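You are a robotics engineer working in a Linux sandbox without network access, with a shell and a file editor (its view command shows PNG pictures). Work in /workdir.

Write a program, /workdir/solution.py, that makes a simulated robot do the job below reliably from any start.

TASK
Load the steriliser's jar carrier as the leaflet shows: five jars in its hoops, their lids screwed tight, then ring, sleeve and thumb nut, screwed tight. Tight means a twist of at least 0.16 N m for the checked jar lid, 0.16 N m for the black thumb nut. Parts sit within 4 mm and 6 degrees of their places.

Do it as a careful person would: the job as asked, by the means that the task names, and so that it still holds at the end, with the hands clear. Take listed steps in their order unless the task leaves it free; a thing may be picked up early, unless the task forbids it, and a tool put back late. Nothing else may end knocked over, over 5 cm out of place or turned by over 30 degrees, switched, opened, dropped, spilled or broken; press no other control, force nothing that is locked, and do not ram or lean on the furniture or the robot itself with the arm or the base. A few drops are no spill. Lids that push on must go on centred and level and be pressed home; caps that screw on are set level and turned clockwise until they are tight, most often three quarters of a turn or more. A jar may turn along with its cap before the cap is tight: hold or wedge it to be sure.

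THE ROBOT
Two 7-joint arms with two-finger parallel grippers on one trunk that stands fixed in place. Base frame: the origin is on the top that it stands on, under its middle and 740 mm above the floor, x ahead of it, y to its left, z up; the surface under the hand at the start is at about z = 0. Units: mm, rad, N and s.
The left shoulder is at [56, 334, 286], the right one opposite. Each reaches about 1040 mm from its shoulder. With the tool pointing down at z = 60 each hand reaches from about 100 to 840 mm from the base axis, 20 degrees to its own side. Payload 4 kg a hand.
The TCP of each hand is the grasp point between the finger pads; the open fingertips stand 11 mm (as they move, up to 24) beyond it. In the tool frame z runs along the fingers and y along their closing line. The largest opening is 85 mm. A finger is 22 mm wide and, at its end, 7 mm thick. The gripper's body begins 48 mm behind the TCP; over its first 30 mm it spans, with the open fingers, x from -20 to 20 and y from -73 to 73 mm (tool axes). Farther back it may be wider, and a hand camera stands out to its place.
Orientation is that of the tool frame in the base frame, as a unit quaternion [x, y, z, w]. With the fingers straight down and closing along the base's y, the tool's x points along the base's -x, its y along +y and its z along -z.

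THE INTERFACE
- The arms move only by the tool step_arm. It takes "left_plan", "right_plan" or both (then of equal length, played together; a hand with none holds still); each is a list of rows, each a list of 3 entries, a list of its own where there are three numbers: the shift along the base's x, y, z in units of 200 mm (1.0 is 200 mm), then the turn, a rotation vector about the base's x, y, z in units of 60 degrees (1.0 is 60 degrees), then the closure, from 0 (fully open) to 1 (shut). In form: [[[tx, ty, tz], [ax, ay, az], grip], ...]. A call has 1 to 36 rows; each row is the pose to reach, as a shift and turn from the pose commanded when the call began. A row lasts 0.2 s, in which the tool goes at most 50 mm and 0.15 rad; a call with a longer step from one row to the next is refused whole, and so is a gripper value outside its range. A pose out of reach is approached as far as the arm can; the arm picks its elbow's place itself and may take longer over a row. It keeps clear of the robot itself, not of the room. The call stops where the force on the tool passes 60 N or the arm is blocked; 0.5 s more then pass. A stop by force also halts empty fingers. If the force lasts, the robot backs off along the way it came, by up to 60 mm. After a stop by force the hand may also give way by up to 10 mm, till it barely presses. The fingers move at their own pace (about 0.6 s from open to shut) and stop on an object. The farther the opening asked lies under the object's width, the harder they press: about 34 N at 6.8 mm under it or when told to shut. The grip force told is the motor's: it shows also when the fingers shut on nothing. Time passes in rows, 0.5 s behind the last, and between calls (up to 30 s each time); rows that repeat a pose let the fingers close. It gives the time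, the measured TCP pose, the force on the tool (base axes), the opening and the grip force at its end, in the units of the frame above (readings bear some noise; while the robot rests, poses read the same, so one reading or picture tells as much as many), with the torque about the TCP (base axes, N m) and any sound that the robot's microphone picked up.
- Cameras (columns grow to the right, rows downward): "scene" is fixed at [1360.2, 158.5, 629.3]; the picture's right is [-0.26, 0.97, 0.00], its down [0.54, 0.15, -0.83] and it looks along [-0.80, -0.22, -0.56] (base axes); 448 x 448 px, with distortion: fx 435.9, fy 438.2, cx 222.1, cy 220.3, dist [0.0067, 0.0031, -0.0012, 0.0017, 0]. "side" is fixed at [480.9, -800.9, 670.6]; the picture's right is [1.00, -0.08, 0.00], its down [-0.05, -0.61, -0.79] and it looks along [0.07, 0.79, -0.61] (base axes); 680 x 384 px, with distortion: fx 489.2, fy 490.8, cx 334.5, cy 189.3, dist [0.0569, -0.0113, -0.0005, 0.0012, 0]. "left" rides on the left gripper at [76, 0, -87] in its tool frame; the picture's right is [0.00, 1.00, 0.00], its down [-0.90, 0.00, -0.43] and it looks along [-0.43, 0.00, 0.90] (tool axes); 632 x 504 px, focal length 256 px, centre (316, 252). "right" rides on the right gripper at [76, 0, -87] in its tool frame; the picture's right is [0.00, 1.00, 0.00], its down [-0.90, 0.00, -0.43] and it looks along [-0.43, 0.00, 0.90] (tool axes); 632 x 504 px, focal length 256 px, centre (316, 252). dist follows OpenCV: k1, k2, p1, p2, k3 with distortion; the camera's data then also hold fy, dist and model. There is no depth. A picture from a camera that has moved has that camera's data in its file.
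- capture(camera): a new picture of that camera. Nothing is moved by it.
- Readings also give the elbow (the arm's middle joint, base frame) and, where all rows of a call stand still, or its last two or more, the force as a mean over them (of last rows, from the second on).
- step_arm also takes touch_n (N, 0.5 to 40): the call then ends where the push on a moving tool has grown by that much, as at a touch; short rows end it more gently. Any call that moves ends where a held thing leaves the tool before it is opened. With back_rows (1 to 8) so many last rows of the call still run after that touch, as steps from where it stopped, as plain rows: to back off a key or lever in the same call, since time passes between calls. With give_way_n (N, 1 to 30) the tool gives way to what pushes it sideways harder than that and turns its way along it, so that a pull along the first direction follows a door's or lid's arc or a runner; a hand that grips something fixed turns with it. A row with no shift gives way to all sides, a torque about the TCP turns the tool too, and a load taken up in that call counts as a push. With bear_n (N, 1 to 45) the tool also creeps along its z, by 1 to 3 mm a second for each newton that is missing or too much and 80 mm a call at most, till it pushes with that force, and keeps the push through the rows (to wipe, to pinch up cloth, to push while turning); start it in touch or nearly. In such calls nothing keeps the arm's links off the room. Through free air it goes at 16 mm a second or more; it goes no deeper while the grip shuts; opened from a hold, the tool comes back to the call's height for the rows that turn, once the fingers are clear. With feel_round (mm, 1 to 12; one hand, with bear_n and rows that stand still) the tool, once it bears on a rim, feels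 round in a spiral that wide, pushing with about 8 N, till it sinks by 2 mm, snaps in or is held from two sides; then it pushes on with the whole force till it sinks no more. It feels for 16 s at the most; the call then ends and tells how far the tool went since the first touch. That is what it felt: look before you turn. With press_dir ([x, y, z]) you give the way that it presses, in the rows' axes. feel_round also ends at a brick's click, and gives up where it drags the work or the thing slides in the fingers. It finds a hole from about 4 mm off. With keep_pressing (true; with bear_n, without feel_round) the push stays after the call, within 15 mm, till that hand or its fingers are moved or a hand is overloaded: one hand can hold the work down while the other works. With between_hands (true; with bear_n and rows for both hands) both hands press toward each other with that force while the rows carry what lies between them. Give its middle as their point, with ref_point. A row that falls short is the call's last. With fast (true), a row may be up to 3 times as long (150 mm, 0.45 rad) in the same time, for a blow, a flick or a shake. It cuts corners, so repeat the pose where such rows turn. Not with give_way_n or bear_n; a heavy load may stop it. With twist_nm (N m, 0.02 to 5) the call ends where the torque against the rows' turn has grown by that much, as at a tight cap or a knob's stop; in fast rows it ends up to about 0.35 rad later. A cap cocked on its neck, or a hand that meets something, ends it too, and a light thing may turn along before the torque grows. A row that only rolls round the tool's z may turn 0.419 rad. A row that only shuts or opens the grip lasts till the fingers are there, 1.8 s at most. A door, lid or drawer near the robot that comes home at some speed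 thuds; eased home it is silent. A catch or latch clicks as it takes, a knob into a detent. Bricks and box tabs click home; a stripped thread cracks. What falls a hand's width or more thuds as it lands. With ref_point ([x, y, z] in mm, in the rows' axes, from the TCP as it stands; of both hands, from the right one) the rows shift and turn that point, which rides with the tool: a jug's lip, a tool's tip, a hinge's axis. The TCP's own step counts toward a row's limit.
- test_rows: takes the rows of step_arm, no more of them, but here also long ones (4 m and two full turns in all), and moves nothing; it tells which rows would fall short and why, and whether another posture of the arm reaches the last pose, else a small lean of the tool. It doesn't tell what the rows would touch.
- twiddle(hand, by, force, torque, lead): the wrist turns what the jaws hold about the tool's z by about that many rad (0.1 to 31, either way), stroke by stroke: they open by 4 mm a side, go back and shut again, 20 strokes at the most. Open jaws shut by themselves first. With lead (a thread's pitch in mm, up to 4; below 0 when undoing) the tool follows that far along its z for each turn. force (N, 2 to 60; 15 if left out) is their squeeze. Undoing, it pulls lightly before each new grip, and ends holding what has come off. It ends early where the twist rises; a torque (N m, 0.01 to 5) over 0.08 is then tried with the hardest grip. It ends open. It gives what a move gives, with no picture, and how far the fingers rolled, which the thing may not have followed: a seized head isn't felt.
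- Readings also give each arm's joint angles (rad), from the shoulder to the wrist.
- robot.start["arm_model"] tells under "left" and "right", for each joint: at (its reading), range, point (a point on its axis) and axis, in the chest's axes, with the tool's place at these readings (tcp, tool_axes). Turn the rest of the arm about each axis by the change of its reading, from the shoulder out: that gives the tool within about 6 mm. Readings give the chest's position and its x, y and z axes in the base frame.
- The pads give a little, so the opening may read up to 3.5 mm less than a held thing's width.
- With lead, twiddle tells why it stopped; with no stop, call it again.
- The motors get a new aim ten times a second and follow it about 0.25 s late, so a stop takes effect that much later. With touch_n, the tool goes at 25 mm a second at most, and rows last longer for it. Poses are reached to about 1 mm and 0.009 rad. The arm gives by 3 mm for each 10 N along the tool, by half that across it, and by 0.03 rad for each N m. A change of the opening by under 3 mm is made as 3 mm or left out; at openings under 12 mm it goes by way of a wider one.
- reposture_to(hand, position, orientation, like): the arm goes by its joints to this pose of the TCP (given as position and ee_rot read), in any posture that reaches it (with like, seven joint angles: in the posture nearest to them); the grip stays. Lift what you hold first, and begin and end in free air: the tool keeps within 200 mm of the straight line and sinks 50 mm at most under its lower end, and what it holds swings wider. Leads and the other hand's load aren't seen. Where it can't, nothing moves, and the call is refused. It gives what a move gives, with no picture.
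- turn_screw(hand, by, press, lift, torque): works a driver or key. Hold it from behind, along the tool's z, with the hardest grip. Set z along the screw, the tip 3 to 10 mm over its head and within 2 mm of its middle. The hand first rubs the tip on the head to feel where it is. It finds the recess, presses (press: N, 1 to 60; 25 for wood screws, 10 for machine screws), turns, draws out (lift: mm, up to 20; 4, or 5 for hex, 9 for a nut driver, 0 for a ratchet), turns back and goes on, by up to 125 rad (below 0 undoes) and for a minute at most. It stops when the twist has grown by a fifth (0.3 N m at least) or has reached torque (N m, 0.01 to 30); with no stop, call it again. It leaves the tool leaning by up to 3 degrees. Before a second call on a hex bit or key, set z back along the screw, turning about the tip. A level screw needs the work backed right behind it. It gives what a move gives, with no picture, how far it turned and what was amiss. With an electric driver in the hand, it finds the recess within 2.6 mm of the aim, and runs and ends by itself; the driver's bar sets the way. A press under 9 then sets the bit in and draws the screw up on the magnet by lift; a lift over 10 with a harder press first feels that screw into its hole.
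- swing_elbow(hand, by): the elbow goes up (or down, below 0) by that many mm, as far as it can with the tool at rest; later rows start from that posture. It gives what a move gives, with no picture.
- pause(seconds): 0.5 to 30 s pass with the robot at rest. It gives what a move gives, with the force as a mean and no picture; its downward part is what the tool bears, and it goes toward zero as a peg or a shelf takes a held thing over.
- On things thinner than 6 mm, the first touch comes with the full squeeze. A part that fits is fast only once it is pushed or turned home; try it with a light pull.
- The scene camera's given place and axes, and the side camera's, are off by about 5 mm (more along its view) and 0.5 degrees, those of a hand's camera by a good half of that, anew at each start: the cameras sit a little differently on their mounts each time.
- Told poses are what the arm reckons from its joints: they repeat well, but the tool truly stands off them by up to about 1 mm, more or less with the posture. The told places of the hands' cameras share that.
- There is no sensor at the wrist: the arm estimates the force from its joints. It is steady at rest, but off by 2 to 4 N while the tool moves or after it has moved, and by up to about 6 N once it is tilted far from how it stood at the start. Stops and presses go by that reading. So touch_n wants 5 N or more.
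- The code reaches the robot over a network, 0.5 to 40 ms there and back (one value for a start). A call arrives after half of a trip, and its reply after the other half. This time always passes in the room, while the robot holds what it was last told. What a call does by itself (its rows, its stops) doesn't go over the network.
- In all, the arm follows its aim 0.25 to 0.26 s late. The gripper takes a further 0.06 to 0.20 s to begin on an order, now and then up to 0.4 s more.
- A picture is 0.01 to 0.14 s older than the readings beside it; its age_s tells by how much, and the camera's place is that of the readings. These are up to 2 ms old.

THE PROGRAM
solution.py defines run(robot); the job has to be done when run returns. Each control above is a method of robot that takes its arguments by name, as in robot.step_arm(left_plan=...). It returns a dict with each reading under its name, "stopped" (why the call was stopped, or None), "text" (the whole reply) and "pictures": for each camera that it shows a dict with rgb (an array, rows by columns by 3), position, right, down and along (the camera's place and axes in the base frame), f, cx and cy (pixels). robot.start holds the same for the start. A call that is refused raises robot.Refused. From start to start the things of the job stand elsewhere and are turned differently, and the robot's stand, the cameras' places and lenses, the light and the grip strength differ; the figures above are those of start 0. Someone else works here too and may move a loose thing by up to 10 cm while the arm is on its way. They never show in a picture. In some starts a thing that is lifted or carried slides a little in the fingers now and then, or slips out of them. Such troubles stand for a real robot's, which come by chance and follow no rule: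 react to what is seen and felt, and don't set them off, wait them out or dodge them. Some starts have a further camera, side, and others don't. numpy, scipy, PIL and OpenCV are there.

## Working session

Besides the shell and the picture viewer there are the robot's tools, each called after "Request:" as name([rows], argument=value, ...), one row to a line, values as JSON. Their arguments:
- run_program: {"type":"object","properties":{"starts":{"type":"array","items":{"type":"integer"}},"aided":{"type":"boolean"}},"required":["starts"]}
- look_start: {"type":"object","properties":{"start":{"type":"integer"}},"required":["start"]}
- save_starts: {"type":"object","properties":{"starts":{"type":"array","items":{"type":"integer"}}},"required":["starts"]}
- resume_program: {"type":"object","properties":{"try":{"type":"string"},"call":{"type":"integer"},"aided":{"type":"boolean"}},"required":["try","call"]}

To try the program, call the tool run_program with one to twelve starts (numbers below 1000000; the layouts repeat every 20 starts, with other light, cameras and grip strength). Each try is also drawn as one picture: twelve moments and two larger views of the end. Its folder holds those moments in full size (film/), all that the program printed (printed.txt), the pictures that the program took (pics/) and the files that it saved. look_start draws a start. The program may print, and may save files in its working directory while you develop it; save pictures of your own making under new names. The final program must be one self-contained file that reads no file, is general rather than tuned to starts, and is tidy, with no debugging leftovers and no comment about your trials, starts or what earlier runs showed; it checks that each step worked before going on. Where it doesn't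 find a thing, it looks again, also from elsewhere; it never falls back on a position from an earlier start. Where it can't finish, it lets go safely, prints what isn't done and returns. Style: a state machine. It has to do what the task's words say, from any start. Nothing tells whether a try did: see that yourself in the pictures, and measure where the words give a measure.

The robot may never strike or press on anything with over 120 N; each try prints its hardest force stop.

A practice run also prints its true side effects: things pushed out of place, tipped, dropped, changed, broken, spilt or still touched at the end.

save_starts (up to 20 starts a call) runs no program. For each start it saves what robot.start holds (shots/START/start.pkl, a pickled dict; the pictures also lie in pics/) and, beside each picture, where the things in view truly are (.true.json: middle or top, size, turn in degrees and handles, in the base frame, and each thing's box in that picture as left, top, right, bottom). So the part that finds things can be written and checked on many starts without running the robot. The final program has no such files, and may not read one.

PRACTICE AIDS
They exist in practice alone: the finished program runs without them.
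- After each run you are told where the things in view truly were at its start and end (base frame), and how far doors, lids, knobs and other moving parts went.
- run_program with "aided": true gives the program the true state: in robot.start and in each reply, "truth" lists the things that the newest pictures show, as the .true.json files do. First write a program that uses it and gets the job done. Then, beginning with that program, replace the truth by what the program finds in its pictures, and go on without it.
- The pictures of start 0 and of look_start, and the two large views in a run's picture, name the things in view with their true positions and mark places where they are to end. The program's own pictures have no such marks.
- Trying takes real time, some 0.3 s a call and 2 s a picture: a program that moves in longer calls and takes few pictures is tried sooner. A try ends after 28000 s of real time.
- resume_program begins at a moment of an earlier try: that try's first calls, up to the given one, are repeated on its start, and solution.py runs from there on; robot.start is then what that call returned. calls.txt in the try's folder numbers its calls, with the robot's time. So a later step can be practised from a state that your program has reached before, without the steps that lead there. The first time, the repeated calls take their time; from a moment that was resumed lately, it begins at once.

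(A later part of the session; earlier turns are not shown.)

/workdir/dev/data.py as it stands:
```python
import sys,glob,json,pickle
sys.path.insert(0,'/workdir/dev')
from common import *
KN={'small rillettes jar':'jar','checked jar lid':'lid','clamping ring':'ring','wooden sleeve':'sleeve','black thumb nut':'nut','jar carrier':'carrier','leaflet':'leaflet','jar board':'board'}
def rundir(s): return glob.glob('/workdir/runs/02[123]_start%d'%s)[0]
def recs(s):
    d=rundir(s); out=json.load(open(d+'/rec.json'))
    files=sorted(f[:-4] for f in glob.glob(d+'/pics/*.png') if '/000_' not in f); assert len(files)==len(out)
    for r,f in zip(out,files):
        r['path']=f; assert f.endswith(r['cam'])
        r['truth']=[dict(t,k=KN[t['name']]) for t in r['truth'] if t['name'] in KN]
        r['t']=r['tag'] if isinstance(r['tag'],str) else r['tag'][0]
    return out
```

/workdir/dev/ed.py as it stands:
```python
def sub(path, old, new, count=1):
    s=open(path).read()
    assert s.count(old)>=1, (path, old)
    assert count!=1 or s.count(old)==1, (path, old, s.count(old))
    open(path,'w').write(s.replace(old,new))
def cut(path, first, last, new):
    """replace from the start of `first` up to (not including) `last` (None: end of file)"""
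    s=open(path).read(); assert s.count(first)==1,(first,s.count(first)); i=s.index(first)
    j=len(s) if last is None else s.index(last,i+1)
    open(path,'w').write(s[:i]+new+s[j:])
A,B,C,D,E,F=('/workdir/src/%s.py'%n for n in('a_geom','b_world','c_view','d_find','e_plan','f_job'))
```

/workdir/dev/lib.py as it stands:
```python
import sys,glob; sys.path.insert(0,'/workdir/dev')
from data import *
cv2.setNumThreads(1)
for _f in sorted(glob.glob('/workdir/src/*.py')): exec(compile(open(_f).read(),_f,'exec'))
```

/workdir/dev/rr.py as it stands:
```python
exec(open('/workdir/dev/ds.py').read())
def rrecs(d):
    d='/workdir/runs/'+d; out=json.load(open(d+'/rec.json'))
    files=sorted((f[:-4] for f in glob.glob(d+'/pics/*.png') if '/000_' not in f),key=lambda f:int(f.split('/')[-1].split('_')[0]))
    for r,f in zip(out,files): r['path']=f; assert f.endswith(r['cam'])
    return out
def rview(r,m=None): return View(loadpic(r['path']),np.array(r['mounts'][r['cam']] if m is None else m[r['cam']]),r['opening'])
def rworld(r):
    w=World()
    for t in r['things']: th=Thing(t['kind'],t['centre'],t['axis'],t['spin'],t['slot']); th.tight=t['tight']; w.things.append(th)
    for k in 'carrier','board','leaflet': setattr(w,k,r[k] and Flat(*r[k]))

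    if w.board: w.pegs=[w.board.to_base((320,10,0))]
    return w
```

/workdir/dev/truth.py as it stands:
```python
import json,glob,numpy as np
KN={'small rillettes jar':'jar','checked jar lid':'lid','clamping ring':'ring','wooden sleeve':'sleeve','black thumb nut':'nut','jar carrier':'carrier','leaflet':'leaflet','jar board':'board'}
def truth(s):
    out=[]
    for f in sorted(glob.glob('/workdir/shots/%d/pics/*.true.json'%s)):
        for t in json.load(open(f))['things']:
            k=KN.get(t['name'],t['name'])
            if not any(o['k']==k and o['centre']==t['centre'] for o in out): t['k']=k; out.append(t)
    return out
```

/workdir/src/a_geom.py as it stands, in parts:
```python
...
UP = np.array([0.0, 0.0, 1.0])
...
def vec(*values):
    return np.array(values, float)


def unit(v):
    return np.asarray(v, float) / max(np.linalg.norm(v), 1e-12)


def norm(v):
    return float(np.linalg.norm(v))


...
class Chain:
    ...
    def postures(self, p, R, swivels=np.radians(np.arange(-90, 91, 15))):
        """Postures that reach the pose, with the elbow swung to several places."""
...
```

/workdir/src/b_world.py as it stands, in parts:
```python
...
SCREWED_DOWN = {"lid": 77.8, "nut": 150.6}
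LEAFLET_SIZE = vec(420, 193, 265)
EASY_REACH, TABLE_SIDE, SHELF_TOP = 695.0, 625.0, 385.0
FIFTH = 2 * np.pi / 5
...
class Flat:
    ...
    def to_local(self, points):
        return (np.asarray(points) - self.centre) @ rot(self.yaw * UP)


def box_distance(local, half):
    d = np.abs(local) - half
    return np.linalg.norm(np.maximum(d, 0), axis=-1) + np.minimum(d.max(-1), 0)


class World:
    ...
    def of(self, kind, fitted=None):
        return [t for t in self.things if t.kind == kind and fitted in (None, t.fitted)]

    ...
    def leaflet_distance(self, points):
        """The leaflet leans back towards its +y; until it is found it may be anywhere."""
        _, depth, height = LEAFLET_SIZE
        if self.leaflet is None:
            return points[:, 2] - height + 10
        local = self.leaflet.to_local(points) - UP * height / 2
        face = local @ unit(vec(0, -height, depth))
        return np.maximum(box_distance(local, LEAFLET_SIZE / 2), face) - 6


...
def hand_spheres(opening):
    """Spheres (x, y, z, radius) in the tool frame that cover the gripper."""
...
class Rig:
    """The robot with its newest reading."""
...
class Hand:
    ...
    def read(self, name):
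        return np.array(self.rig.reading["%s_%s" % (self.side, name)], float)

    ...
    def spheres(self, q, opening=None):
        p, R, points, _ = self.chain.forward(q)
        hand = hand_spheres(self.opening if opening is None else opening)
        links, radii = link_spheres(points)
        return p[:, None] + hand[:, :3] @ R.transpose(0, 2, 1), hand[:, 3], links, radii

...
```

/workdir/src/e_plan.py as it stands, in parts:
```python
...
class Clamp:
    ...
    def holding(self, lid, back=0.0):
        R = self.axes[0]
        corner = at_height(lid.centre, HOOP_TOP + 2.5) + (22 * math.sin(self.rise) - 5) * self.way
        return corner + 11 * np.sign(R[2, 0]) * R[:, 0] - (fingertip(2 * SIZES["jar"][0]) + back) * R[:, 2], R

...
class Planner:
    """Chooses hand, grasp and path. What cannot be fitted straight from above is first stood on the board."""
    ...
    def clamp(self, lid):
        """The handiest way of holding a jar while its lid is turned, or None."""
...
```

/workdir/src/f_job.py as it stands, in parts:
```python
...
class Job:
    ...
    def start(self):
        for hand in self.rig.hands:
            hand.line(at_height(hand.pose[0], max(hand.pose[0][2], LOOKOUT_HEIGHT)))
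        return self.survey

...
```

```bash
cd /workdir; for k in jar ring sleeve nut; do echo == $k; python3 dev/ins.py $k runs/027_start* 2>&1 | cut -c1-160; done
```

```text
== jar
60 v0.83 t0/0 err -0.5 1.1 -0.1 | z53.2(true 53.3)w53.6
60 v0.91 t0/0 err -0.1 0.3 -0.1 | z52.8(true 52.9)w53.6
60 v0.83 t1/0 err -0.4 1.2 -0.5 | z52.8(true 53.3)w54.1
60 v0.63 t1/0 err -0.8 0.5 0.4 | z53.9(true 53.5)w53.2
60 v0.68 t0/0 err -0.5 0.3 0.3 | z53.4(true 53.1)w53.6
61 v0.79 t1/0 err -0.1 0.1 0.1 | z53.3(true 53.2)w53.3
61 v0.83 t1/0 err -0.3 -1.5 -0.5 | z52.9(true 53.4)w54.1
61 v0.74 t1/0 err 0.1 0.1 0.7 | z53.4(true 52.7)w53.3
61 v0.91 t0/0 err 0.4 -0.6 0.1 | z52.7(true 52.6)w53.6
61 v0.81 t0/0 err 0.6 -1.2 -0.4 | z52.3(true 52.7)w53.6
62 v0.64 t0/0 err -0.2 0.4 -0.5 | z53.2(true 53.7)w53.5
62 v0.56 t1/0 err 0.9 1.5 0.3 | z53.1(true 52.8)w53.5
62 v0.69 t0/0 err 0.3 -0.2 0.0 | z49.9(true 49.9)w53.1
62 v0.63 t1/0 err -0.0 0.9 -0.2 | z53.0(true 53.2)w53.1
62 v0.74 t1/0 err 0.6 0.6 0.6 | z53.7(true 53.1)w54.1
66 v0.69 t0/0 err 0.0 -0.0 -0.3 | z52.8(true 53.1)w53.5
66 v0.81 t0/0 err -0.2 -0.0 -0.4 | z52.5(true 52.9)w54.0
66 v0.78 t0/0 err -0.1 0.7 -0.2 | z53.1(true 53.3)w53.5
66 v0.64 t0/0 err 0.3 -0.0 1.1 | z54.1(true 53.0)w54.0
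66 v0.69 t0/0 err -0.5 0.7 -1.3 | z51.8(true 53.1)w53.2
68 v0.57 t0/0 err -0.5 -0.4 0.0 | z53.0(true 53.0)w53.6
68 v0.49 t1/0 err 0.4 0.8 1.9 | z55.1(true 53.2)w53.2
68 v0.79 t1/0 err -1.1 -1.0 -0.8 | z52.8(true 53.6)w54.0
68 v0.58 t0/0 err 0.6 -0.4 0.5 | z54.0(true 53.5)w53.2
68 v0.81 t1/0 err 0.1 -0.9 -0.7 | z52.6(true 53.3)w54.0
69 v0.73 t0/0 err -0.5 -1.0 0.4 | z53.3(true 52.9)w53.4
69 v0.48 t1/0 err -0.4 -0.8 0.7 | z54.4(true 53.7)w53.4
69 v0.83 t0/0 err -0.8 -1.3 0.2 | z53.6(true 53.4)w53.8
69 v0.74 t0/0 err -0.3 -1.0 -0.4 | z52.9(true 53.3)w53.8
69 v0.74 t1/0 err -1.0 -0.5 0.0 | z76.4(true 76.4)w53.4 FEEL z53.1(true 53.1)w53.4
70 v0.55 t1/0 err -0.1 1.0 -0.2 | z53.0(true 53.2)w54.1
70 v0.53 t1/0 err 0.8 1.0 -0.6 | z52.4(true 53.0)w54.1
70 v0.79 t1/0 err 0.0 0.5 -0.5 | z52.8(true 53.3)w53.8
70 v0.60 t1/0 err -0.3 0.4 -0.1 | z52.9(true 53.0)w54.1
70 v0.87 t1/0 err -0.9 0.4 -0.5 | z52.7(true 53.2)w53.1
71 v0.73 t0/0 err -1.4 2.1 0.2 | z53.2(true 53.0)w53.9
71 v0.76 t1/0 err -0.8 1.4 -0.3 | z53.2(true 53.5)w53.9
71 v0.59 t0/0 err -1.2 1.0 0.1 | z53.0(true 52.9)w53.5
71 v0.51 t1/0 err -0.4 1.8 0.7 | z53.5(true 52.8)w53.9
71 v0.56 t0/0 err -0.2 1.2 1.1 | z55.0(true 53.9)w53.9
73 v0.71 t0/0 err 1.2 -0.5 -0.7 | z52.7(true 53.4)w53.9
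73 v0.38 t4/0 err 2.2 5.6 12.8 |TROUBLE insert the right hand did not get where it was
73 v0.67 t0/0 err -0.1 0.4 -0.4 | z52.6(true 53.0)w53.9
73 v0.30 t1/0 err -4.9 -3.1 10.8 | z66.6(true 55.8)w53.6 FEEL z63.6(true 52.8)w53.6TROUBLE insert the jar does not go down in its place
73 v0.56 t1/0 err 0.7 -0.5 0.6 | z53.4(true 52.8)w53.6
73 v0.58 t0/0 err 0.3 -0.8 0.3 | z53.6(true 53.3)w53.9
73 v0.69 t1/0 err 0.2 0.0 0.1 | z53.3(true 53.2)w53.6
77 v0.70 t1/0 err -0.2 -0.5 -0.6 | z52.7(true 53.3)w53.1
77 v0.92 t0/0 err -0.1 -1.3 0.1 | z53.0(true 52.9)w53.7
77 v0.59 t0/0 err -0.2 -0.4 -0.6 | z53.0(true 53.6)w54.0
77 v0.60 t0/0 err 0.2 -0.7 0.2 | z53.3(true 53.1)w53.7
77 v0.75 t1/0 err 0.0 -0.2 -0.8 | z52.3(true 53.1)w53.7
== ring
60 v0.78 t1/0 err -0.6 0.1 0.5 | z99.5(true 99.0)w20.4
61 v0.67 t1/0 err -0.2 -1.9 0.7 | z99.9(true 99.2)w22.1
66 v0.55 t2/1 err 0.3 -0.8 2.3 | z101.4(true 99.1)w20.4
68 v0.72 t1/0 err -0.6 -0.6 0.1 | z99.5(true 99.4)w20.4
69 v0.52 t1/0 err 0.8 0.3 -0.1 | z98.6(true 98.7)w21.8
70 v0.73 t1/0 err -0.6 0.4 -0.6 | z99.0(true 99.6)w22.1
71 v0.77 t1/0 err -1.4 -0.6 0.0 | z99.2(true 99.2)w20.3
73 v0.67 t0/0 err 0.1 -0.9 0.3 | z99.4(true 99.1)w22.0
77 v0.71 t1/0 err -2.1 0.3 -0.1 | z99.1(true 99.2)w21.9
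== sleeve
60 v0.62 t3/0 err 4.3 -1.3 8.4 | z183.4(true 175.0)w18.9 FEEL z138.2(true 129.8)w18.4TROUBLE insert the sleeve does not go down in its plac
60 v1.00 t2/0 err 0.2 1.0 1.4 | z131.4(true 130.0)w19.6
61 v0.66 t4/180 err 1.7 -0.9 -4.8 | z164.0(true 168.8)w18.5 FEEL z125.0(true 129.8)w18.5TROUBLE insert the sleeve finds nothing to rest on
61 v0.99 t0/180 err -0.4 -1.6 -1.5 | z128.8(true 130.3)w18.5
66 v0.45 t1/0 err 0.5 -0.1 2.1 | z131.9(true 129.8)w18.5
68 v1.30 t0/0 err -0.4 0.4 0.1 | z130.2(true 130.1)w19.6
69 v0.55 t2/0 err 0.5 -0.8 1.8 | z131.8(true 130.0)w19.5
70 v0.63 t2/180 err 0.1 0.3 0.5 | z130.1(true 129.6)w19.5
71 v0.66 t1/0 err -1.2 -0.2 1.2 | z131.3(true 130.1)w18.5
73 v0.59 t1/0 err -0.3 -1.0 0.8 | z131.3(true 130.5)w18.3
77 v0.99 t1/0 err -0.6 0.1 0.2 | z129.9(true 129.7)w18.3
== nut
60 v0.81 t0/0 err -1.2 0.4 -0.7 | z176.5(true 177.2)w31.3 FEEL z165.1(true 165.8)w30.8 > down192.5
61 v0.79 t1/0 err -0.1 -0.5 -0.3 | z166.8(true 167.1)w32.0 > down192.2
66 v0.91 t1/0 err -0.3 -1.7 -1.2 | z166.0(true 167.2)w31.9 > down192.1
68 v0.91 t0/0 err -0.8 -0.6 -1.1 | z177.1(true 178.2)w30.8 FEEL z166.1(true 167.2)w30.8 > down192.3
69 v0.76 t0/0 err 0.5 -0.4 -0.1 | z167.1(true 167.2)w32.0 > down192.7
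70 v0.82 t0/1 err -0.6 0.3 -0.1 | z177.9(true 178.0)w31.4 FEEL z166.9(true 167.0)w31.4 > down192.5
71 v0.79 t0/0 err -1.3 -0.2 0.4 | z179.2(true 178.8)w31.5 FEEL z167.3(true 166.9)w31.1 > down192.3
73 v0.84 t1/0 err 0.4 -0.7 0.5 | z167.3(true 166.8)w30.7 > down192.4
77 v0.72 t1/0 err -0.1 -0.5 0.2 | z166.8(true 166.6)w31.2 > down192.1
```

```bash
cd /workdir; sed -n '/#393 /,/#404 /p' runs/027_start71/log.txt | cut -c1-220; echo; sed -n '/#443 /,/#456 /p' runs/027_start70/log.txt | cut -c1-220; echo; grep -h feel_round runs/027_*/log.txt | cut -c1-330; head -c 1500 runs/027_start71/calls.txt; grep -n "^40[0-2]" runs/027_start71/calls.txt | cut -c1-500
```

```text
 1160    #393 capture 72
 1161    #394 step r t615 [437.0 -51.3 215.2] yaw 180 tilt 0.3 Fz -0.7 Tz 0.03 w 31.8 0.0     
 1162    #395 capture 73
 1162   match_holes s10.7 d[-1.0 -1.4] -0.0 err[-1.8 -0.4 0.0] tilt0 spin-0.2
 1162   match_holes s17.2 d[0.3 -0.5] -0.0 err[-0.5 0.5 0.0] tilt0 spin-0.3
 1162   match_holes s10.7 d[-1.0 -1.4] -0.0 err[-1.8 -0.4 0.0] tilt0 spin-0.2
 1162   match_holes s17.2 d[0.3 -0.5] -0.0 err[-0.5 0.5 0.0] tilt0 spin-0.3
 1162   measure_fitted jar0 z18.5 v0.23 d[2.9 -2.3 -1.9] err[1.8 -1.9 -1.5] tilt0
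 1162   measure_fitted lid0 z81.3 v0.58 d[0.1 0.5 2.0] err[-1.0 0.9 3.6] tilt0
 1162   measure_fitted jar1 z19.1 v0.31 d[3.5 2.8 -2.2] err[1.8 3.1 -0.9] tilt0
 1162   measure_fitted lid1 z80.4 v0.73 d[0.9 0.7 2.6] err[-0.8 1.0 2.7] tilt0
 1162   measure_fitted jar2 z22.1 v0.23 d[1.5 2.3 1.7] err[0.6 3.5 2.1] tilt0
 1162   measure_fitted lid2 z79.8 v0.81 d[0.5 -0.6 2.3] err[-0.4 0.6 2.1] tilt0
 1162   measure_fitted jar3 z19.8 v0.20 d[1.4 -1.1 -0.6] err[0.5 -0.7 -0.2] tilt0
 1162   measure_fitted lid3 z80.1 v0.81 d[0.6 0.4 1.4] err[-0.3 0.8 2.4] tilt0
 1162   measure_fitted jar4 z23.1 v0.31 d[1.3 -2.5 2.7] err[0.5 -2.0 3.1] tilt0
 1162   measure_fitted lid4 z80.5 v0.79 d[-0.0 0.4 2.1] err[-0.9 0.9 2.8] tilt0
 1162 STATE choose 
 1162 STATE hold_jar 
 1165    #396 step r t617 [437.2 -50.8 215.1] yaw 180 tilt 0.0 Fz -0.6 Tz 0.06 w 63.3 0.0 twist_nm=2    
 1168    #397 repo r t620 [376.2 -20.8 172.7] yaw -98 tilt 29.8 Fz 0.2 Tz 0.13 w 63.3 0.0     
 1171    #398 repo r t624 [317.7 44.9 215.5] yaw -5 tilt 54.9 Fz 0.6 Tz -0.11 w 63.3 0.1     
 1173    #399 repo r t625 [317.6 44.6 128.8] yaw -5 tilt 54.3 Fz 1.4 Tz 0.33 w 63.3 0.1     
 1174    #400 step l t626 [300.2 500.0 409.9] yaw -34 tilt 0.3 Fz 0.4 Tz -0.12 w 62.3 0.0 twist_nm=2    
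 1180    #401 repo l t630 [418.2 -10.3 212.2] yaw 175 tilt 0.1 Fz 0.2 Tz -0.09 w 62.3 0.0     
 1181    #402 capture 74
 1183    #403 step l t631 [422.4 34.8 157.2] yaw 175 tilt 0.2 Fz -0.1 Tz -0.09 w 62.3 0.1     
 1183    #404 capture 75

 1342    #443 repo r t743 [426.0 22.0 215.5] yaw 80 tilt 0.2 Fz -1.6 Tz -0.04 w 32.3 0.1     
 1343    #444 capture 86
 1345    #445 step r t744 [508.9 7.9 215.0] yaw 80 tilt 0.2 Fz -1.0 Tz 0.09 w 32.3 0.0     
 1346    #446 capture 87
 1346   match_holes s16.6 d[-0.2 -0.4] -0.2 err[0.1 -0.0 0.0] tilt0 spin-0.1
 1346   match_holes s16.3 d[0.0 -0.1] -0.2 err[0.3 0.2 0.0] tilt0 spin-0.2
 1346   match_holes s16.6 d[-0.2 -0.4] -0.2 err[0.1 -0.0 0.0] tilt0 spin-0.1
 1346   match_holes s16.3 d[0.0 -0.1] -0.2 err[0.3 0.2 0.0] tilt0 spin-0.2
 1346   measure_fitted jar0 z20.6 v0.23 d[0.3 -3.0 0.2] err[0.4 -2.2 0.6] tilt0
 1346   measure_fitted lid0 z78.9 v0.80 d[-0.1 -0.0 0.8] err[0.0 0.9 1.1] tilt0
 1346   measure_fitted jar1 z22.9 v0.23 d[-3.0 1.6 2.5] err[-3.3 1.8 2.9] tilt0
 1346   measure_fitted lid1 z79.1 v0.80 d[-0.2 -0.1 0.3] err[-0.4 0.1 0.9] tilt0
 1346   measure_fitted jar2 z21.9 v0.28 d[0.3 -0.1 -0.4] err[0.9 -1.9 1.9] tilt0
 1346   measure_fitted lid2 z79.4 v0.81 d[-1.1 1.7 1.6] err[-0.4 -0.1 1.2] tilt0
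 1346   measure_fitted jar3 z24.1 v0.25 d[-0.8 -2.3 3.7] err[-0.8 -1.5 4.1] tilt0
 1346   measure_fitted lid3 z79.8 v0.65 d[0.7 -0.1 0.8] err[0.8 0.7 2.1] tilt0
 1346   measure_fitted jar4 z22.2 v0.20 d[0.9 -2.3 1.8] err[1.2 -2.0 2.2] tilt0
 1346   measure_fitted lid4 z77.7 v0.51 d[0.1 0.3 -0.8] err[0.4 0.7 -0.0] tilt0
 1346 STATE choose 
 1346 STATE hold_jar 
 1352    #447 repo r t749 [299.8 -499.4 409.8] yaw 34 tilt 0.2 Fz -1.5 Tz -0.06 w 32.3 0.0     
 1352    #448 step l t750 [299.9 499.8 410.0] yaw -35 tilt 0.2 Fz -0.7 Tz 0.13 w 63.4 0.0 twist_nm=2    
 1356    #449 repo l t755 [417.8 137.5 240.2] yaw -91 tilt 55.0 Fz 0.8 Tz 0.46 w 63.4 0.0     
 1358    #450 repo l t756 [417.9 137.1 128.1] yaw -91 tilt 54.5 Fz 1.7 Tz 0.17 w 63.4 0.1     
 1360    #451 step r t758 [300.0 -500.3 409.8] yaw 34 tilt 0.2 Fz -1.2 Tz -0.06 w 63.7 0.1 twist_nm=2    
 1366    #452 repo r t762 [371.8 33.3 212.6] yaw 89 tilt 0.1 Fz 0.2 Tz -0.01 w 63.7 0.1     
 1367    #453 capture 88
 1368    #454 step r t763 [416.7 32.3 157.1] yaw 89 tilt 0.2 Fz -0.8 Tz -0.11 w 63.7 0.1     
 1370    #455 capture 89
 1370   measure_fitted lid2 z79.4 v0.83 d[-0.3 0.1 0.0] err[-0.8 0.0 1.2] tilt0
 1372    #456 step l t765 [418.1 92.9 96.6] yaw -91 tilt 55.1 Fz -0.2 Tz 0.23 w 63.4 0.0     

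 2156    #666 step l t1154 [435.5 4.9 155.9] yaw 165 tilt 2.2 Fz 3.0 Tz 0.03 w 18.4 32.7 bear_n=8 feel_round=5     the left tool went since the first touch: [3.8, -0.6, -44.0] stopped in row 3 (left hand): it sank and bears again, or is held from two sides
 2392    #748 step l t1294 [435.4 4.2 186.3] yaw -165 tilt 0.4 Fz 10.5 Tz -0.11 w 30.8 30.4 bear_n=8 feel_round=5    Fxy [-9.0 -3.6] the left tool went since the first touch: [-0.1, 0.2, -1.6]
  910    #302 step r t486 [483.4 109.7 101.7] yaw -15 tilt 2.8 Fz 4.0 Tz -0.13 w 51.5 22.8 bear_n=8 feel_round=5     the right tool went since the first touch: [-6.6, 3.4, -2.7]
 2460    #777 step l t1253 [533.3 59.6 156.3] yaw 15 tilt 2.4 Fz -0.4 Tz 0.11 w 18.5 17.1 bear_n=8 feel_round=5     the left tool went since the first touch: [1.7, 1.3, -32.0] stopped in row 3 (left hand): it sank and bears again, or is held from two sides
 1904    #643 step l t1013 [462.6 -10.5 187.2] yaw -150 tilt 0.4 Fz 2.2 Tz -0.04 w 30.8 27.7 bear_n=8 feel_round=5     the left tool went since the first touch: [-0.9, -0.5, -11.2] stopped in row 3 (left hand): it sank and bears again, or is held from two sides
  509    #170 step r t313 [571.4 -94.5 78.7] yaw 153 tilt 1.3 Fz 4.6 Tz 0.02 w 53.4 38.1 bear_n=8 feel_round=5    Fxy [5.6 10.5] the right tool went since the first touch: [-1.3, -1.3, 0.1]
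 2125    #674 step l t1185 [463.9 -9.6 186.5] yaw -150 tilt 0.3 Fz 1.6 Tz 0.3 w 31.4 29.2 bear_n=8 feel_round=5     the left tool went since the first touch: [-1.2, -0.3, -11.0] stopped in row 3 (left hand): it sank and bears again, or is held from two sides
 1872    #614 step l t983 [464.1 -9.8 186.6] yaw 30 tilt 1.3 Fz -0.2 Tz -0.08 w 31.1 36.3 bear_n=8 feel_round=5     the left tool went since the first touch: [-0.7, 0.9, -11.7] stopped in row 3 (left hand): it sank and bears again, or is held from two sides
  486    #134 step r t289 [496.3 22.9 86.3] yaw -149 tilt 0.7 Fz 0.4 Tz -0.11 w 53.6 27.0 bear_n=8 feel_round=5     the right tool went since the first touch: [-4.8, -4.9, -2.2] stopped in row 3 (right hand): it sank and bears again, or is held from two sides
 1084    #304 step l t573 [502.1 23.7 102.2] yaw 122 tilt 0.8 Fz 4.9 Tz -0.04 w 51.5 26.8 bear_n=8 feel_round=5     the left tool went since the first touch: [0.5, -2.2, -0.2]
1 1.2 s step_arm
2 1.9 s step_arm
3 15.9 s reposture_to
4 24.3 s reposture_to
5 24.3 s capture
6 32.7 s reposture_to
7 32.7 s capture
8 35.6 s reposture_to
9 35.6 s capture
10 39.8 s reposture_to
11 46.6 s reposture_to
12 46.6 s capture
13 55.0 s reposture_to
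14 55.0 s capture
15 59.8 s reposture_to
16 62.1 s reposture_to
17 62.1 s capture
18 76.2 s reposture_to
19 76.2 s capture
20 82.9 s reposture_to
21 82.9 s capture
22 89.4 s reposture_to
23 89.4 s capture
24 93.5 s reposture_to
25 97.0 s reposture_to
26 97.0 s capture
27 103.6 s reposture_to
28 103.6 s capture
29 110.1 s reposture_to
30 110.1 s capture
31 122.1 s reposture_to
32 122.1 s capture
33 123.1 s step_arm
34 123.1 s capture
35 125.1 s step_arm
36 126.8 s reposture_to
37 126.8 s capture
38 127.8 s step_arm
39 127.8 s capture
40 128.7 s step_arm
41 130.3 s step_arm
42 132.1 s step_arm
43 135.5 s step_arm
44 135.5 s capture
45 136.3 s step_arm
46 138.5 s step_arm
47 139.8 s step_arm
48 140.7 s step_arm
49 142.2 s reposture_to
50 143.7 s reposture_to
51 143.7 s capture
52 145.3 s step_arm
53 145.3 s capture
54 148.0 s step_arm
55 149.9 s reposture_to
56 150.0 s capture
57 151.0 s step_arm
58 151.0 s capture
59 151.8 s step_arm
60 153.3 s step_arm
61 155.1 s step_arm
62 157.9 s step_arm
63 157.9 s capture
64 158.7 s step_arm
65 160.9 s step_arm
66 162.1 s step_arm
67 162.9 s step_arm
68 165.9 s reposture_to
69 168.1 s reposture_to
70 168.1 s capture
71 169.8 s step_arm
72 169.8 s capture
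73 171.7 s step_arm
74 174.3 400:400 630.3 s reposture_to
401:401 630.3 s capture
402:402 631.3 s step_arm
```

```bash
cd /workdir; cat dev/ds.py | head -40; cat > dev/lf.py <<'E'
exec(open('/workdir/dev/ds.py').read())
exec(open('/workdir/dev/rr.py').read().split('\n',1)[1])
import pickle
class Rb: pass
def case(run,st,n,side,poses,start):
    recs=json.load(open('/workdir/runs/%s/rec.json'%run)); r=[x for x in recs if x['n']<=n][-1]
    w=rworld(r); rb=Rb(); rb.start=pickle.load(open('/workdir/shots/%d/start.pkl'%start,'rb')); rig=Rig(rb,w)
    h=rig.hands[side=='right']
    lid=None
    pl=Planner(rig)
    for lid in w.of('lid'):
        c=pl.clamp(lid)
        p,R=c.holding(lid,100)
        if c.holder is h and norm(p-vec(*poses))<15:
            hs=hand_spheres(63); pts=p+hs[:,:3]@R.T; d=w.leaflet_distance(pts)-hs[:,3]
            print(run,'hand',d.min(),hs[d.argmin()],w.leaflet.to_local(pts[d.argmin()]))
            _,_,links,radii=h.spheres(c.postures[0][None]); d=w.leaflet_distance(links[0])-radii
            print(' links',d.round(0)); print(w.leaflet.to_local(links[0][12:]).round(0)); print(c.postures[0])
case('027_start71',0,395,'right',(317.6,44.6,128.8),31)
case('027_start70',0,446,'left',(417.9,137.1,128.1),30)
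E
python3 dev/lf.py; python3 - <<'E'
import json
r=json.load(open('/workdir/runs/027_start71/rec.json'))
print([t for x in r for t in x['truth'] if t['k']=='leaflet'][0])
E
```

```text
exec(open('/workdir/dev/lib.py').read())
def mounts(s): return pickle.load(open('/workdir/v/mount%d.pkl'%s,'rb'))
def tthing(t): 
    th=Thing(t['k'],t['centre']); th.centre[2]=np.mean(t['foot_top_z']); th.true_tilt=t['tilt']; th.tyaw=t['yaw']
    if t['tilt']>60: th.axis=heading(np.radians(t['yaw']-90))
    return th
def close(s,kind=None):
    R=recs(s); M=mounts(s)
    for a,b in zip(R,R[1:]):
        if a['t']=='far' and b['t']=='near' and kind in (None,a['tag'][1]):
            c=[t for t in b['truth']+a['truth'] if t['k']==a['tag'][1]]
            t=min(c,key=lambda t:gap(t['centre'],a['tag'][2]))
            yield tthing(t),[View(loadpic(r['path']),M[r['cam']],85) for r in (a,b)],b['truth']
{'name': 'leaflet', 'centre': [252.0, 195.0, 133.0], 'size': [420.0, 193.0, 265.0], 'yaw': 43.0, 'tilt': 0, 'foot_top_z': [0.0, 265.0], 'k': 'leaflet'}Traceback (most recent call last):
  File "/workdir/dev/lf.py", line 19, in <module>
    case('027_start71',0,395,'right',(317.6,44.6,128.8),31)
    ~~~~^^^^^^^^^^^^^^^^^^^^^^^^^^^^^^^^^^^^^^^^^^^^^^^^^^^
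  File "/workdir/dev/lf.py", line 7, in case
    w=rworld(r); rb=Rb(); rb.start=pickle.load(open('/workdir/shots/%d/start.pkl'%start,'rb')); rig=Rig(rb,w)
                                               ~~~~^^^^^^^^^^^^^^^^^^^^^^^^^^^^^^^^^^^^^^^^^^
FileNotFoundError: [Errno 2] No such file or directory: '/workdir/shots/31/start.pkl'
```

```bash
cd /workdir; ls shots shots/* | head -60; cat dev/lib.py; head -30 dev/mock.py
```

```text
shots:
0
1
10
11
12
13
14
15
16
17
18
19
2
3
4
5
6
7
8
9

shots/0:
pics
start.pkl

shots/1:
pics
start.pkl

shots/10:
pics
start.pkl

shots/11:
pics
start.pkl

shots/12:
pics
start.pkl

shots/13:
pics
start.pkl

shots/14:
pics
start.pkl

shots/15:
pics
start.pkl

shots/16:
pics
start.pkl

shots/17:
pics
import sys,glob; sys.path.insert(0,'/workdir/dev')
from data import *
cv2.setNumThreads(1)
for _f in sorted(glob.glob('/workdir/src/*.py')): exec(compile(open(_f).read(),_f,'exec'))
exec(open('/workdir/dev/q1.py').read().replace("__name__=='__main__'","False"))
class Mock:
    class Refused(Exception): pass
    def __init__(s,n):
        s.start=pickle.load(open('/workdir/shots/%d/start.pkl'%n,'rb')); s.w,_=make(n); s.t=0; s.n=0; s.warn=[]
    def rep(s,H,q,w=None,f=None,stopped=None,**k):
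        p,R,_,_=H.chain.forward(q); d=H.side+'_'; s.n+=1
        r={d+'position':p[0],d+'ee_rot':Rotation.from_matrix(R[0]).as_quat(),d+'joint angles':np.array(q),'stopped':stopped}
        if w is not None: r[d+'gripper_width']=w; r[d+'gripper_force']=f
        r.update({d+a:b for a,b in k.items()}); return r
    def reposture_to(s,hand,position,orientation,like):
        H=s.job.rig.hands[hand=='right']; s.t+=1+3*np.abs(H.joints-like).max(); return s.rep(H,np.array(like))
    def pause(s,seconds): return {'stopped':None}
    def twiddle(s,hand,**k): H=s.job.rig.hands[hand=='right']; return s.rep(H,H.joints,47,0,'rose to the torque asked for')
    def step_arm(s,left_plan=None,right_plan=None,**k):
        H=s.job.rig.hands[left_plan is None]; rows=left_plan or right_plan; p0,R0=H.aim; q=H.joints; last=(p0,R0); st=None
        for sh,tu,g in rows:
            pose=(p0+200*np.array(sh),rot(np.array(tu)*np.pi/3)@R0); d=rotvec(pose[1]@last[1].T)
            assert norm(pose[0]-last[0])<=50 and (norm(d)<=0.15 or norm(d)<=.419 and norm(np.cross(d,R0[:,2]))<0.005),(pose,last); last=pose
            q1,ok=H.chain.refine(q,*pose,15)
            if ok[0] and H.chain.slack(q1)[0]>0: q=q1[0]
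            else: s.warn.append('REACH %s'%s.now); break
        s.t+=0.5+0.2*len(rows); w=85*(1-g); f=0
        if k.get('touch_n')==6: q=H.chain.refine(q,last[0]+UP*(7 if s.now in('insert','set_down') else 6),last[1])[0][0]; st='force changed'
        for t in s.job.world.things:
            tip=last[0]+last[1][:,2]*16
            if w<t.grip_width and norm(np.cross(tip-t.centre,t.axis))<15 and abs((tip-t.centre)@t.axis)<t.height/2+3 and abs(w+8-t.grip_width)<3.5: w=t.grip_width; f=34
        if H.load is not None and w<H.load.grip_width: w=H.load.grip_width; f=34
        return s.rep(H,q,w,f,st,wrist_force=[0,0,0],torque=[0,0,0.5*(f>0 and H is s.job.hand)])
def _parts(world,views):
```

```bash
cd /workdir; sed -i 's/128.8),31)/128.8),11)/; s/128.1),30)/128.1),10)/' dev/lf.py; python3 dev/lf.py; sed -n 30,200p dev/mock.py; cat dev/q1.py
```

```text
027_start70 hand 8.526206041504501 [  58.  -24. -153.   25.] [132.58 -22.6  168.61]
 links [ 83.  83.  85.  85.  79.  67.  69.  88. 118. 152. 188. 224. 260. 221. 181. 137.  87.  45.  15.]
[[149.  85. 607.]
 [160.  75. 556.]
 [172.  65. 506.]
 [183.  55. 456.]
 [195.  45. 406.]
 [206.  35. 356.]
 [218.  25. 306.]]
[-0.17  0.7   0.    2.14 -1.22  1.04 -0.34]
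def _parts(world,views):
    if not world.things: world.things=M.w.things
def _furn(world,views): world.board,world.leaflet,world.pegs=M.w.board,M.w.leaflet,M.w.pegs
def _loc(world,views): world.carrier=M.w.carrier
find_parts,find_furniture,locate_carrier=_parts,_furn,_loc
track_carrier=read_carrier=lambda *a:None
carrier_shows=lambda *a:True
measure_fitted=lambda w,t,v:(t,1)
calibrate=lambda v,c:c
search_parts=lambda w,k,v,c,o,around,r:[Thing(k,M.job.thing.centre,M.job.thing.axis,M.job.thing.spin)]
measure_held=lambda t,v,R:(t,1)
Hand.look=lambda self:types.SimpleNamespace(mount=self.mount)
for _n in 'survey inspect choose fetch carry set_down insert screw_lid back_off hold_jar tighten_lid turn_ring screw_nut recover leave'.split():
    def _w(name,f):
        def g(self): M.now=name; M.seq.append(name[:2]+self.hand.side[0].upper()); return f(self)
        g.__name__=name; setattr(Job,name,g)
    _w(_n,getattr(Job,_n))
import collections,io,contextlib
if __name__=='__main__':
  for s in map(int,sys.argv[1:]):
    t0=time.time(); M=Mock(s%20); M.seq=[]; M.job=Job(M); out=io.StringIO()
    with contextlib.redirect_stdout(out): M.job.run()
    msgs=collections.Counter(l for l in out.getvalue().split('\n') if l and 'is loaded' not in l)
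    print(s%20,'sim %.0f cpu %.0f tr %d'%(M.t,time.time()-t0,M.job.transfers),M.warn[:3] or '',dict(msgs) or '',flush=True)
exec(open('/workdir/dev/ds.py').read())
from truth import truth
import types
def setq(H,q,w=None):
    p,R,_,_=H.chain.forward(q); r=dict(H.rig.reading); r[H.side+'_position']=p[0]; r[H.side+'_ee_rot']=Rotation.from_matrix(R[0]).as_quat(); r[H.side+'_joint angles']=np.array(q)
    if w is not None: r[H.side+'_gripper_width']=w
    H.rig.reading=r; H.aim=H.pose
def make(s):
    w=World(); T=truth(s)
    for t in T:
        f=Flat(*t['centre'][:2],np.radians(t['yaw']))
        if t['k']=='leaflet': w.leaflet=f
        if t['k']=='board': w.board=f; w.pegs=[f.to_base((320,10,0))]
        if t['k']=='carrier': f.yaw+=np.pi/2; w.carrier=f
    for t in T:
        if t['k'] in SIZES:
            th=tthing(t); th.spin=np.radians(t['yaw']+90)
            if t['tilt']>60:
                if th.axis@w.board.centre>th.axis@th.centre: th.axis=-th.axis
                th.centre[2]=th.radius
            elif t['tilt']>3: c,a=astride(w,th.kind,th.centre[None]); th.centre,th.axis=c[0],a[0]
            else: th.centre[2]=(12 if t['foot_top_z'][0]>6 else 0)+th.height/2
            w.things.append(th)
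    rig=Rig(types.SimpleNamespace(start=pickle.load(open('/workdir/shots/%d/start.pkl'%s,'rb'))),w)
    for H in rig.hands: setq(H,H.parked)
    return w,rig
if __name__=='__main__':
  for s in map(int,sys.argv[1:]):
    s%=20; w,rig=make(s); P=Planner(rig); line='%d:'%s; T0=time.time()
    for kind in COUNTS:
        while w.free_slots(kind):
            t0=time.time(); tr=P.plan(w.of(kind,False),rig.hands)
            if tr is None: line+=' NOPLAN %s'%w.of(kind,False); break
            H=tr.hand; c=Carry(w,tr.thing,tr.goal,tr.goal.fitted); held=tr.thing.held_from(tr.pose); ok=None
            q=H.chain.refine(tr.posture,*tr.pose,20)[0]
            for mr in (17,70,240):
                ok=next(((p,e) for p,e in c.options(H,tr.pose,held,mr,12) if len(H.follow(q,[tr.pose]+p[1::2]+e)[0])),None)
                if ok: break
            lean=np.degrees(angle_between(tr.pose[1][:,2],-tr.thing.axis))
            line+=' %s%s%s'%(kind[0],H.side[0].upper(),'' if tr.goal.fitted else '(%s%.0f)'%('stand' if tr.goal.tilt<.1 else 'lay',lean))+('' if mr==17 else '^%d'%mr)+('' if ok else '!!')+('[%.0fs]'%(time.time()-t0) if time.time()-t0>8 else '')
            tr.thing.adopt(tr.goal); tr.thing.slot=tr.goal.slot
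        if w.free_slots(kind): break
    print(line,'%.0fs'%(time.time()-T0),flush=True)
```

View /workdir/start0/pics/000_side.png

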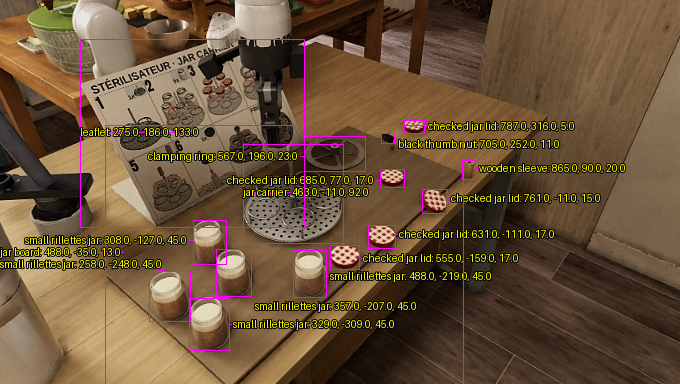

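```bash
cd /workdir; grep -v "match_holes\|measure_fitted" runs/027_start73/log.txt | sed -n '/#52 /,/#70 /p;/#12[0-9] /p;/#13[0-9] /p' | cut -c1-260; grep -n "left the tool" runs/027_*/log.txt | cut -c1-200
```

```text
  198    #52 capture 17
  199    #53 step r t146 [534.4 -30.7 214.2] yaw -60 tilt 0.1 Fz 1.3 Tz 0.01 w 65.1 0.0     
  200    #54 capture 18
  200 STATE choose 
  201 STATE fetch right jar at (565.7, -198.5, 45.0), tilted 0 deg -> jar at (464.7, 32.6, 53.4), tilted 0 deg slot 2 lean 0
  203    #55 step r t148 [533.9 -31.0 214.9] yaw -60 tilt 0.1 Fz 1.5 Tz 0.01 w 75.3 0.1 twist_nm=2    
  205    #56 repo r t150 [609.3 -186.6 180.6] yaw -75 tilt 0.2 Fz 0.5 Tz 0.04 w 75.3 0.0     
  206    #57 capture 19
  206   search_parts jar at (565.9, -198.3, 45.0), tilted 0 deg v0.50 err[-0.1 -0.3 0.0] tilt0
  208    #58 step r t152 [565.8 -198.3 124.8] yaw -75 tilt 0.2 Fz 1.6 Tz 0.04 w 75.3 0.2     
  209    #59 capture 20
  209   search_parts jar at (566.1, -198.5, 45.0), tilted 0 deg v0.56 err[0.1 -0.5 0.0] tilt0
  210    #60 step r t153 [566.6 -198.2 95.7] yaw -75 tilt 0.1 Fz 1.9 Tz 0.09 w 75.3 0.0     
  212    #61 step r t154 [566.8 -198.2 70.0] yaw -75 tilt 0.2 Fz 2.6 Tz -0.08 w 75.3 0.0 touch_n=10    
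  219    #62 step r t156 [566.7 -198.3 69.8] yaw -75 tilt 0.0 Fz 2.4 Tz -0.13 w 53.9 26.4 twist_nm=2    
  219 STATE carry 
  230    #63 step r t161 [465.1 33.0 115.3] yaw -105 tilt 0.1 Fz -0.8 Tz 0.04 w 53.6 26.2     
  230 STATE insert 
  232    #64 capture 21
  232   measure_held jar at (464.2, 27.6, 97.3), tilted 4 deg v0.38 d[-0.9 -5.4 6.8] err[2.2 5.6 12.8] tilt0
  234    #65 step r t162 [467.0 40.2 109.8] yaw -105 tilt 4.3 Fz 8.7 Tz 0.1 w 53.6 26.4     
  241    #66 paus r t163 [467.0 40.2 109.8] yaw -105 tilt 4.3 Fz 8.1 Tz 0.1 w 53.6 26.5 seconds=1.0    
  241 TROUBLE insert the right hand did not get where it was sent (None)
  241 STATE recover 
  255    #67 step r t168 [565.4 -197.0 65.0] yaw -105 tilt 3.9 Fz -0.9 Tz 0.05 w 51.5 25.8     
  258    #68 paus r t170 [565.4 -196.9 64.6] yaw -105 tilt 3.9 Fz -1.0 Tz 0.04 w 51.5 25.9 seconds=1.0    
  260    #69 step r t171 [550.0 -201.2 70.1] yaw -105 tilt 4.3 Fz -1.2 Tz -0.02 w 51.5 25.9     
  260 STATE set_down 
  263    #70 step r t172 [550.4 -201.0 56.1] yaw -105 tilt 4.2 Fz 2.8 Tz 0.12 w 51.5 25.5 touch_n=6    
  387    #120 capture 38
  390    #121 step r t261 [536.0 -6.8 214.9] yaw 100 tilt 0.2 Fz 0.6 Tz 0.03 w 75.3 0.0 twist_nm=2    
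  392    #122 repo r t264 [469.2 -287.9 180.6] yaw 75 tilt 0.0 Fz -0.3 Tz 0.03 w 75.3 0.2     
  393    #123 capture 39
  394    #124 step r t265 [513.6 -299.5 124.6] yaw 75 tilt 0.3 Fz 0.7 Tz 0.06 w 75.3 0.1     
  394    #125 capture 40
  395    #126 step r t266 [513.4 -299.4 96.1] yaw 75 tilt 0.1 Fz 0.7 Tz -0.09 w 75.3 0.1     
  397    #127 step r t268 [513.0 -299.4 70.3] yaw 75 tilt 0.1 Fz 2.1 Tz -0.05 w 75.3 0.1 touch_n=10    
  403    #128 step r t269 [513.1 -299.4 70.1] yaw 75 tilt 0.0 Fz 2.0 Tz -0.04 w 53.6 26.3 twist_nm=2    
  417    #129 step r t274 [500.8 27.0 115.9] yaw -150 tilt 0.1 Fz -0.5 Tz 0.03 w 53.6 26.6     
  418    #130 capture 41
  421    #131 step r t275 [502.0 27.3 111.4] yaw -150 tilt 1.9 Fz 6.5 Tz 0.02 w 53.6 26.8     
  428    #132 paus r t276 [501.8 27.2 111.2] yaw -150 tilt 1.9 Fz 6.0 Tz 0.06 w 53.6 26.9 seconds=1.0    
  436    #133 step r t278 [501.5 27.9 88.7] yaw -150 tilt 2.2 Fz 0.9 Tz 0.04 w 53.6 27.3 touch_n=6     stopped in row 6 (right hand): the force on the tool changed by as much as was asked
  486    #134 step r t289 [496.3 22.9 86.3] yaw -149 tilt 0.7 Fz 0.4 Tz -0.11 w 53.6 27.0 bear_n=8 feel_round=5     the right tool went since the first touch: [-4.8, -4.9, -2.2] stopped in row 3 (right hand): it sank and bears again, or is held from two sides
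  491    #135 step r t290 [496.7 23.3 85.7] yaw -149 tilt 0.8 Fz -1.1 Tz 0.02 w 53.6 27.0 touch_n=6     stopped in row 3 (right hand): the force on the tool changed by as much as was asked
  509    #136 step r t295 [513.1 -300.9 77.3] yaw -149 tilt 1.6 Fz 7.6 Tz 0.03 w 53.6 26.6     
  516    #137 paus r t296 [513.3 -300.8 77.2] yaw -149 tilt 1.5 Fz 7.6 Tz 0.09 w 53.6 26.6 seconds=1.0    
  523    #138 step r t298 [466.2 -302.0 77.2] yaw -149 tilt 1.0 Fz 10.2 Tz -0.09 w 53.6 26.8     Fxy [6.6 -2.5]
  530    #139 paus r t299 [466.1 -301.9 77.2] yaw -149 tilt 1.0 Fz 10.1 Tz -0.1 w 53.6 26.7 seconds=1.0    Fxy [6.6 -2.6]
runs/027_start60/log.txt:803: 1172    #374 step l t640 [771.3 202.1 44.4] yaw -60 tilt 14.9 Fz 2.3 Tz -0.22 w 44.0 0.2      stopped in row 6 (left hand): the held thing left the tool
runs/027_start60/log.txt:804: 1172 TROUBLE carry the left hand did not get where it was sent (stopped in row 6 (left hand): the held thing left the tool; the commanded pose is now the measured one)
runs/027_start69/log.txt:995: 1754    #571 step l t918 [369.0 45.8 64.0] yaw -96 tilt 0.4 Fz 0.4 Tz -0.17 w 14.4 0.5      stopped in row 5 (left hand): the held thing left the tool
runs/027_start69/log.txt:996: 1754 TROUBLE carry the left hand did not get where it was sent (stopped in row 5 (left hand): the held thing left the tool; the commanded pose is now the measured one)
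```

```bash
cd /workdir; cp -r src v/src_027; cat dev/h7.py dev/h8.py dev/par.sh; cat > /tmp/e1.py <<'E'
exec(open('/workdir/dev/ed.py').read())
sub(B,'''LEAFLET_SIZE = vec(420, 193, 265)
''','''LEAFLET_SIZE, LEAFLET_LEAN = vec(420, 193, 265), 133.0
''')
sub(B,'''        local = self.leaflet.to_local(points) - UP * height / 2
        face = local @ unit(vec(0, -height, depth))
        return np.maximum(box_distance(local, LEAFLET_SIZE / 2), face) - 6
''','''        local = self.leaflet.to_local(points)
        face = (local + (0, depth / 2, 0)) @ unit(vec(0, -height, LEAFLET_LEAN))
        return np.maximum(box_distance(local - UP * height / 2, LEAFLET_SIZE / 2), face) - 4
''')
E
python3 /tmp/e1.py; time dev/par.sh dev/h7.py
```

```text
exec(open('/workdir/dev/mock.py').read().split("if __name__=='__main__':\n  for s")[0])
np.set_printoptions(precision=2,suppress=True,linewidth=200)
_tr=Hand.travel
def tr(self,goal):
    try: _tr(self,goal)
    except Trouble:
        ends=np.array([self.joints,goal]); print(self.side,'park' if goal is self.parked else 'go','room',self.travel_room(ends),self.link_room(ends,self.other.joints),'p',self.chain.forward(ends)[0].round().tolist(),'q',ends.round(2).tolist(),'other',self.other.pose[0].round(),self.other.joints); raise KeyboardInterrupt
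Hand.travel=tr
for s in map(int,sys.argv[1:]):
    M=Mock(s%20); M.seq=[]; M.job=j=Job(M); w=j.world=M.w; j.rig.world=j.planner.world=w
    for H in j.rig.hands: H.world=w; setq(H,H.parked)
    w.things=[t for t in w.things if t.kind not in('jar','lid')]
    for k in range(5): w.things.append(w.seat('jar',k))
    order=np.random.default_rng(s).permutation(5)
    for k in order: l=w.seat('lid',k); l.centre[2]=83; l.screwed=True; w.things.append(l)
    try:
        for k in order: j.thing=w.in_slot('lid',k); j.hold_jar(); j.tighten_lid()
        j.inspect(); j.use(j.hand.other); print(s,'ok %.0f'%M.t,M.warn)
    except (KeyboardInterrupt,Trouble) as e: print(s,'slot',k,e)
exec(open("/workdir/dev/h2.py").read().split("\nif __na"+"me")[0])
for s in map(int,sys.argv[1:]):
    s%=20; t0=time.time()
    w,rig=make(s); P=Planner(rig)
    w.things=[t for t in w.things if t.kind not in('jar','lid')]
    for k in range(5): w.things.append(w.seat('jar',k))
    for k in range(5): l=w.seat('lid',k); l.centre[2]=83; w.things.append(l)
    line='%2d:'%s
    for k in range(5):
        lid=w.in_slot('lid',k); c=P.clamp(lid); rad=bearing(lid.centre-w.carrier.centre)
        if c is None: line+=' | NONE'; continue
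        wy=c.holder.chain.forward(c.postures[0])[2][0,5,1]*(1 if c.holder.side=='left' else -1)
        line+=' | %.0f e%.0f l%.0f %s d%.0f y%.0f c%.0f'%(np.degrees(rad),np.degrees(c.rise),np.degrees(angle_between(c.axes[1][:,2],-UP)),c.holder.side[0],np.degrees(wrap(bearing(c.way)-rad)),wy,c.cost(lid))
    print(line,'%.0fs'%(time.time()-t0),flush=True)
#!/bin/bash
export OMP_NUM_THREADS=1 OPENBLAS_NUM_THREADS=1
python3 $1 $(seq 20 29) > /tmp/a.txt 2>&1 & python3 $1 $(seq 30 39) > /tmp/b.txt 2>&1; wait; cat /tmp/a.txt /tmp/b.txt | sed 's/  */ /g'
20 ok 263 []
21 ok 242 []
22 ok 263 []
23 ok 248 []
24 ok 255 []
25 ok 250 []
26 ok 265 []
27 ok 259 []
28 slot 0 the hands cannot get at a jar and its lid together
29 ok 220 []
30 ok 259 []
31 ok 252 []
32 ok 258 []
33 ok 276 []
34 ok 254 []
35 ok 253 []
36 ok 251 []
37 ok 246 []
38 ok 276 []
39 ok 244 []
real	1m26.035s
user	2m31.685s
sys	0m0.929s
```

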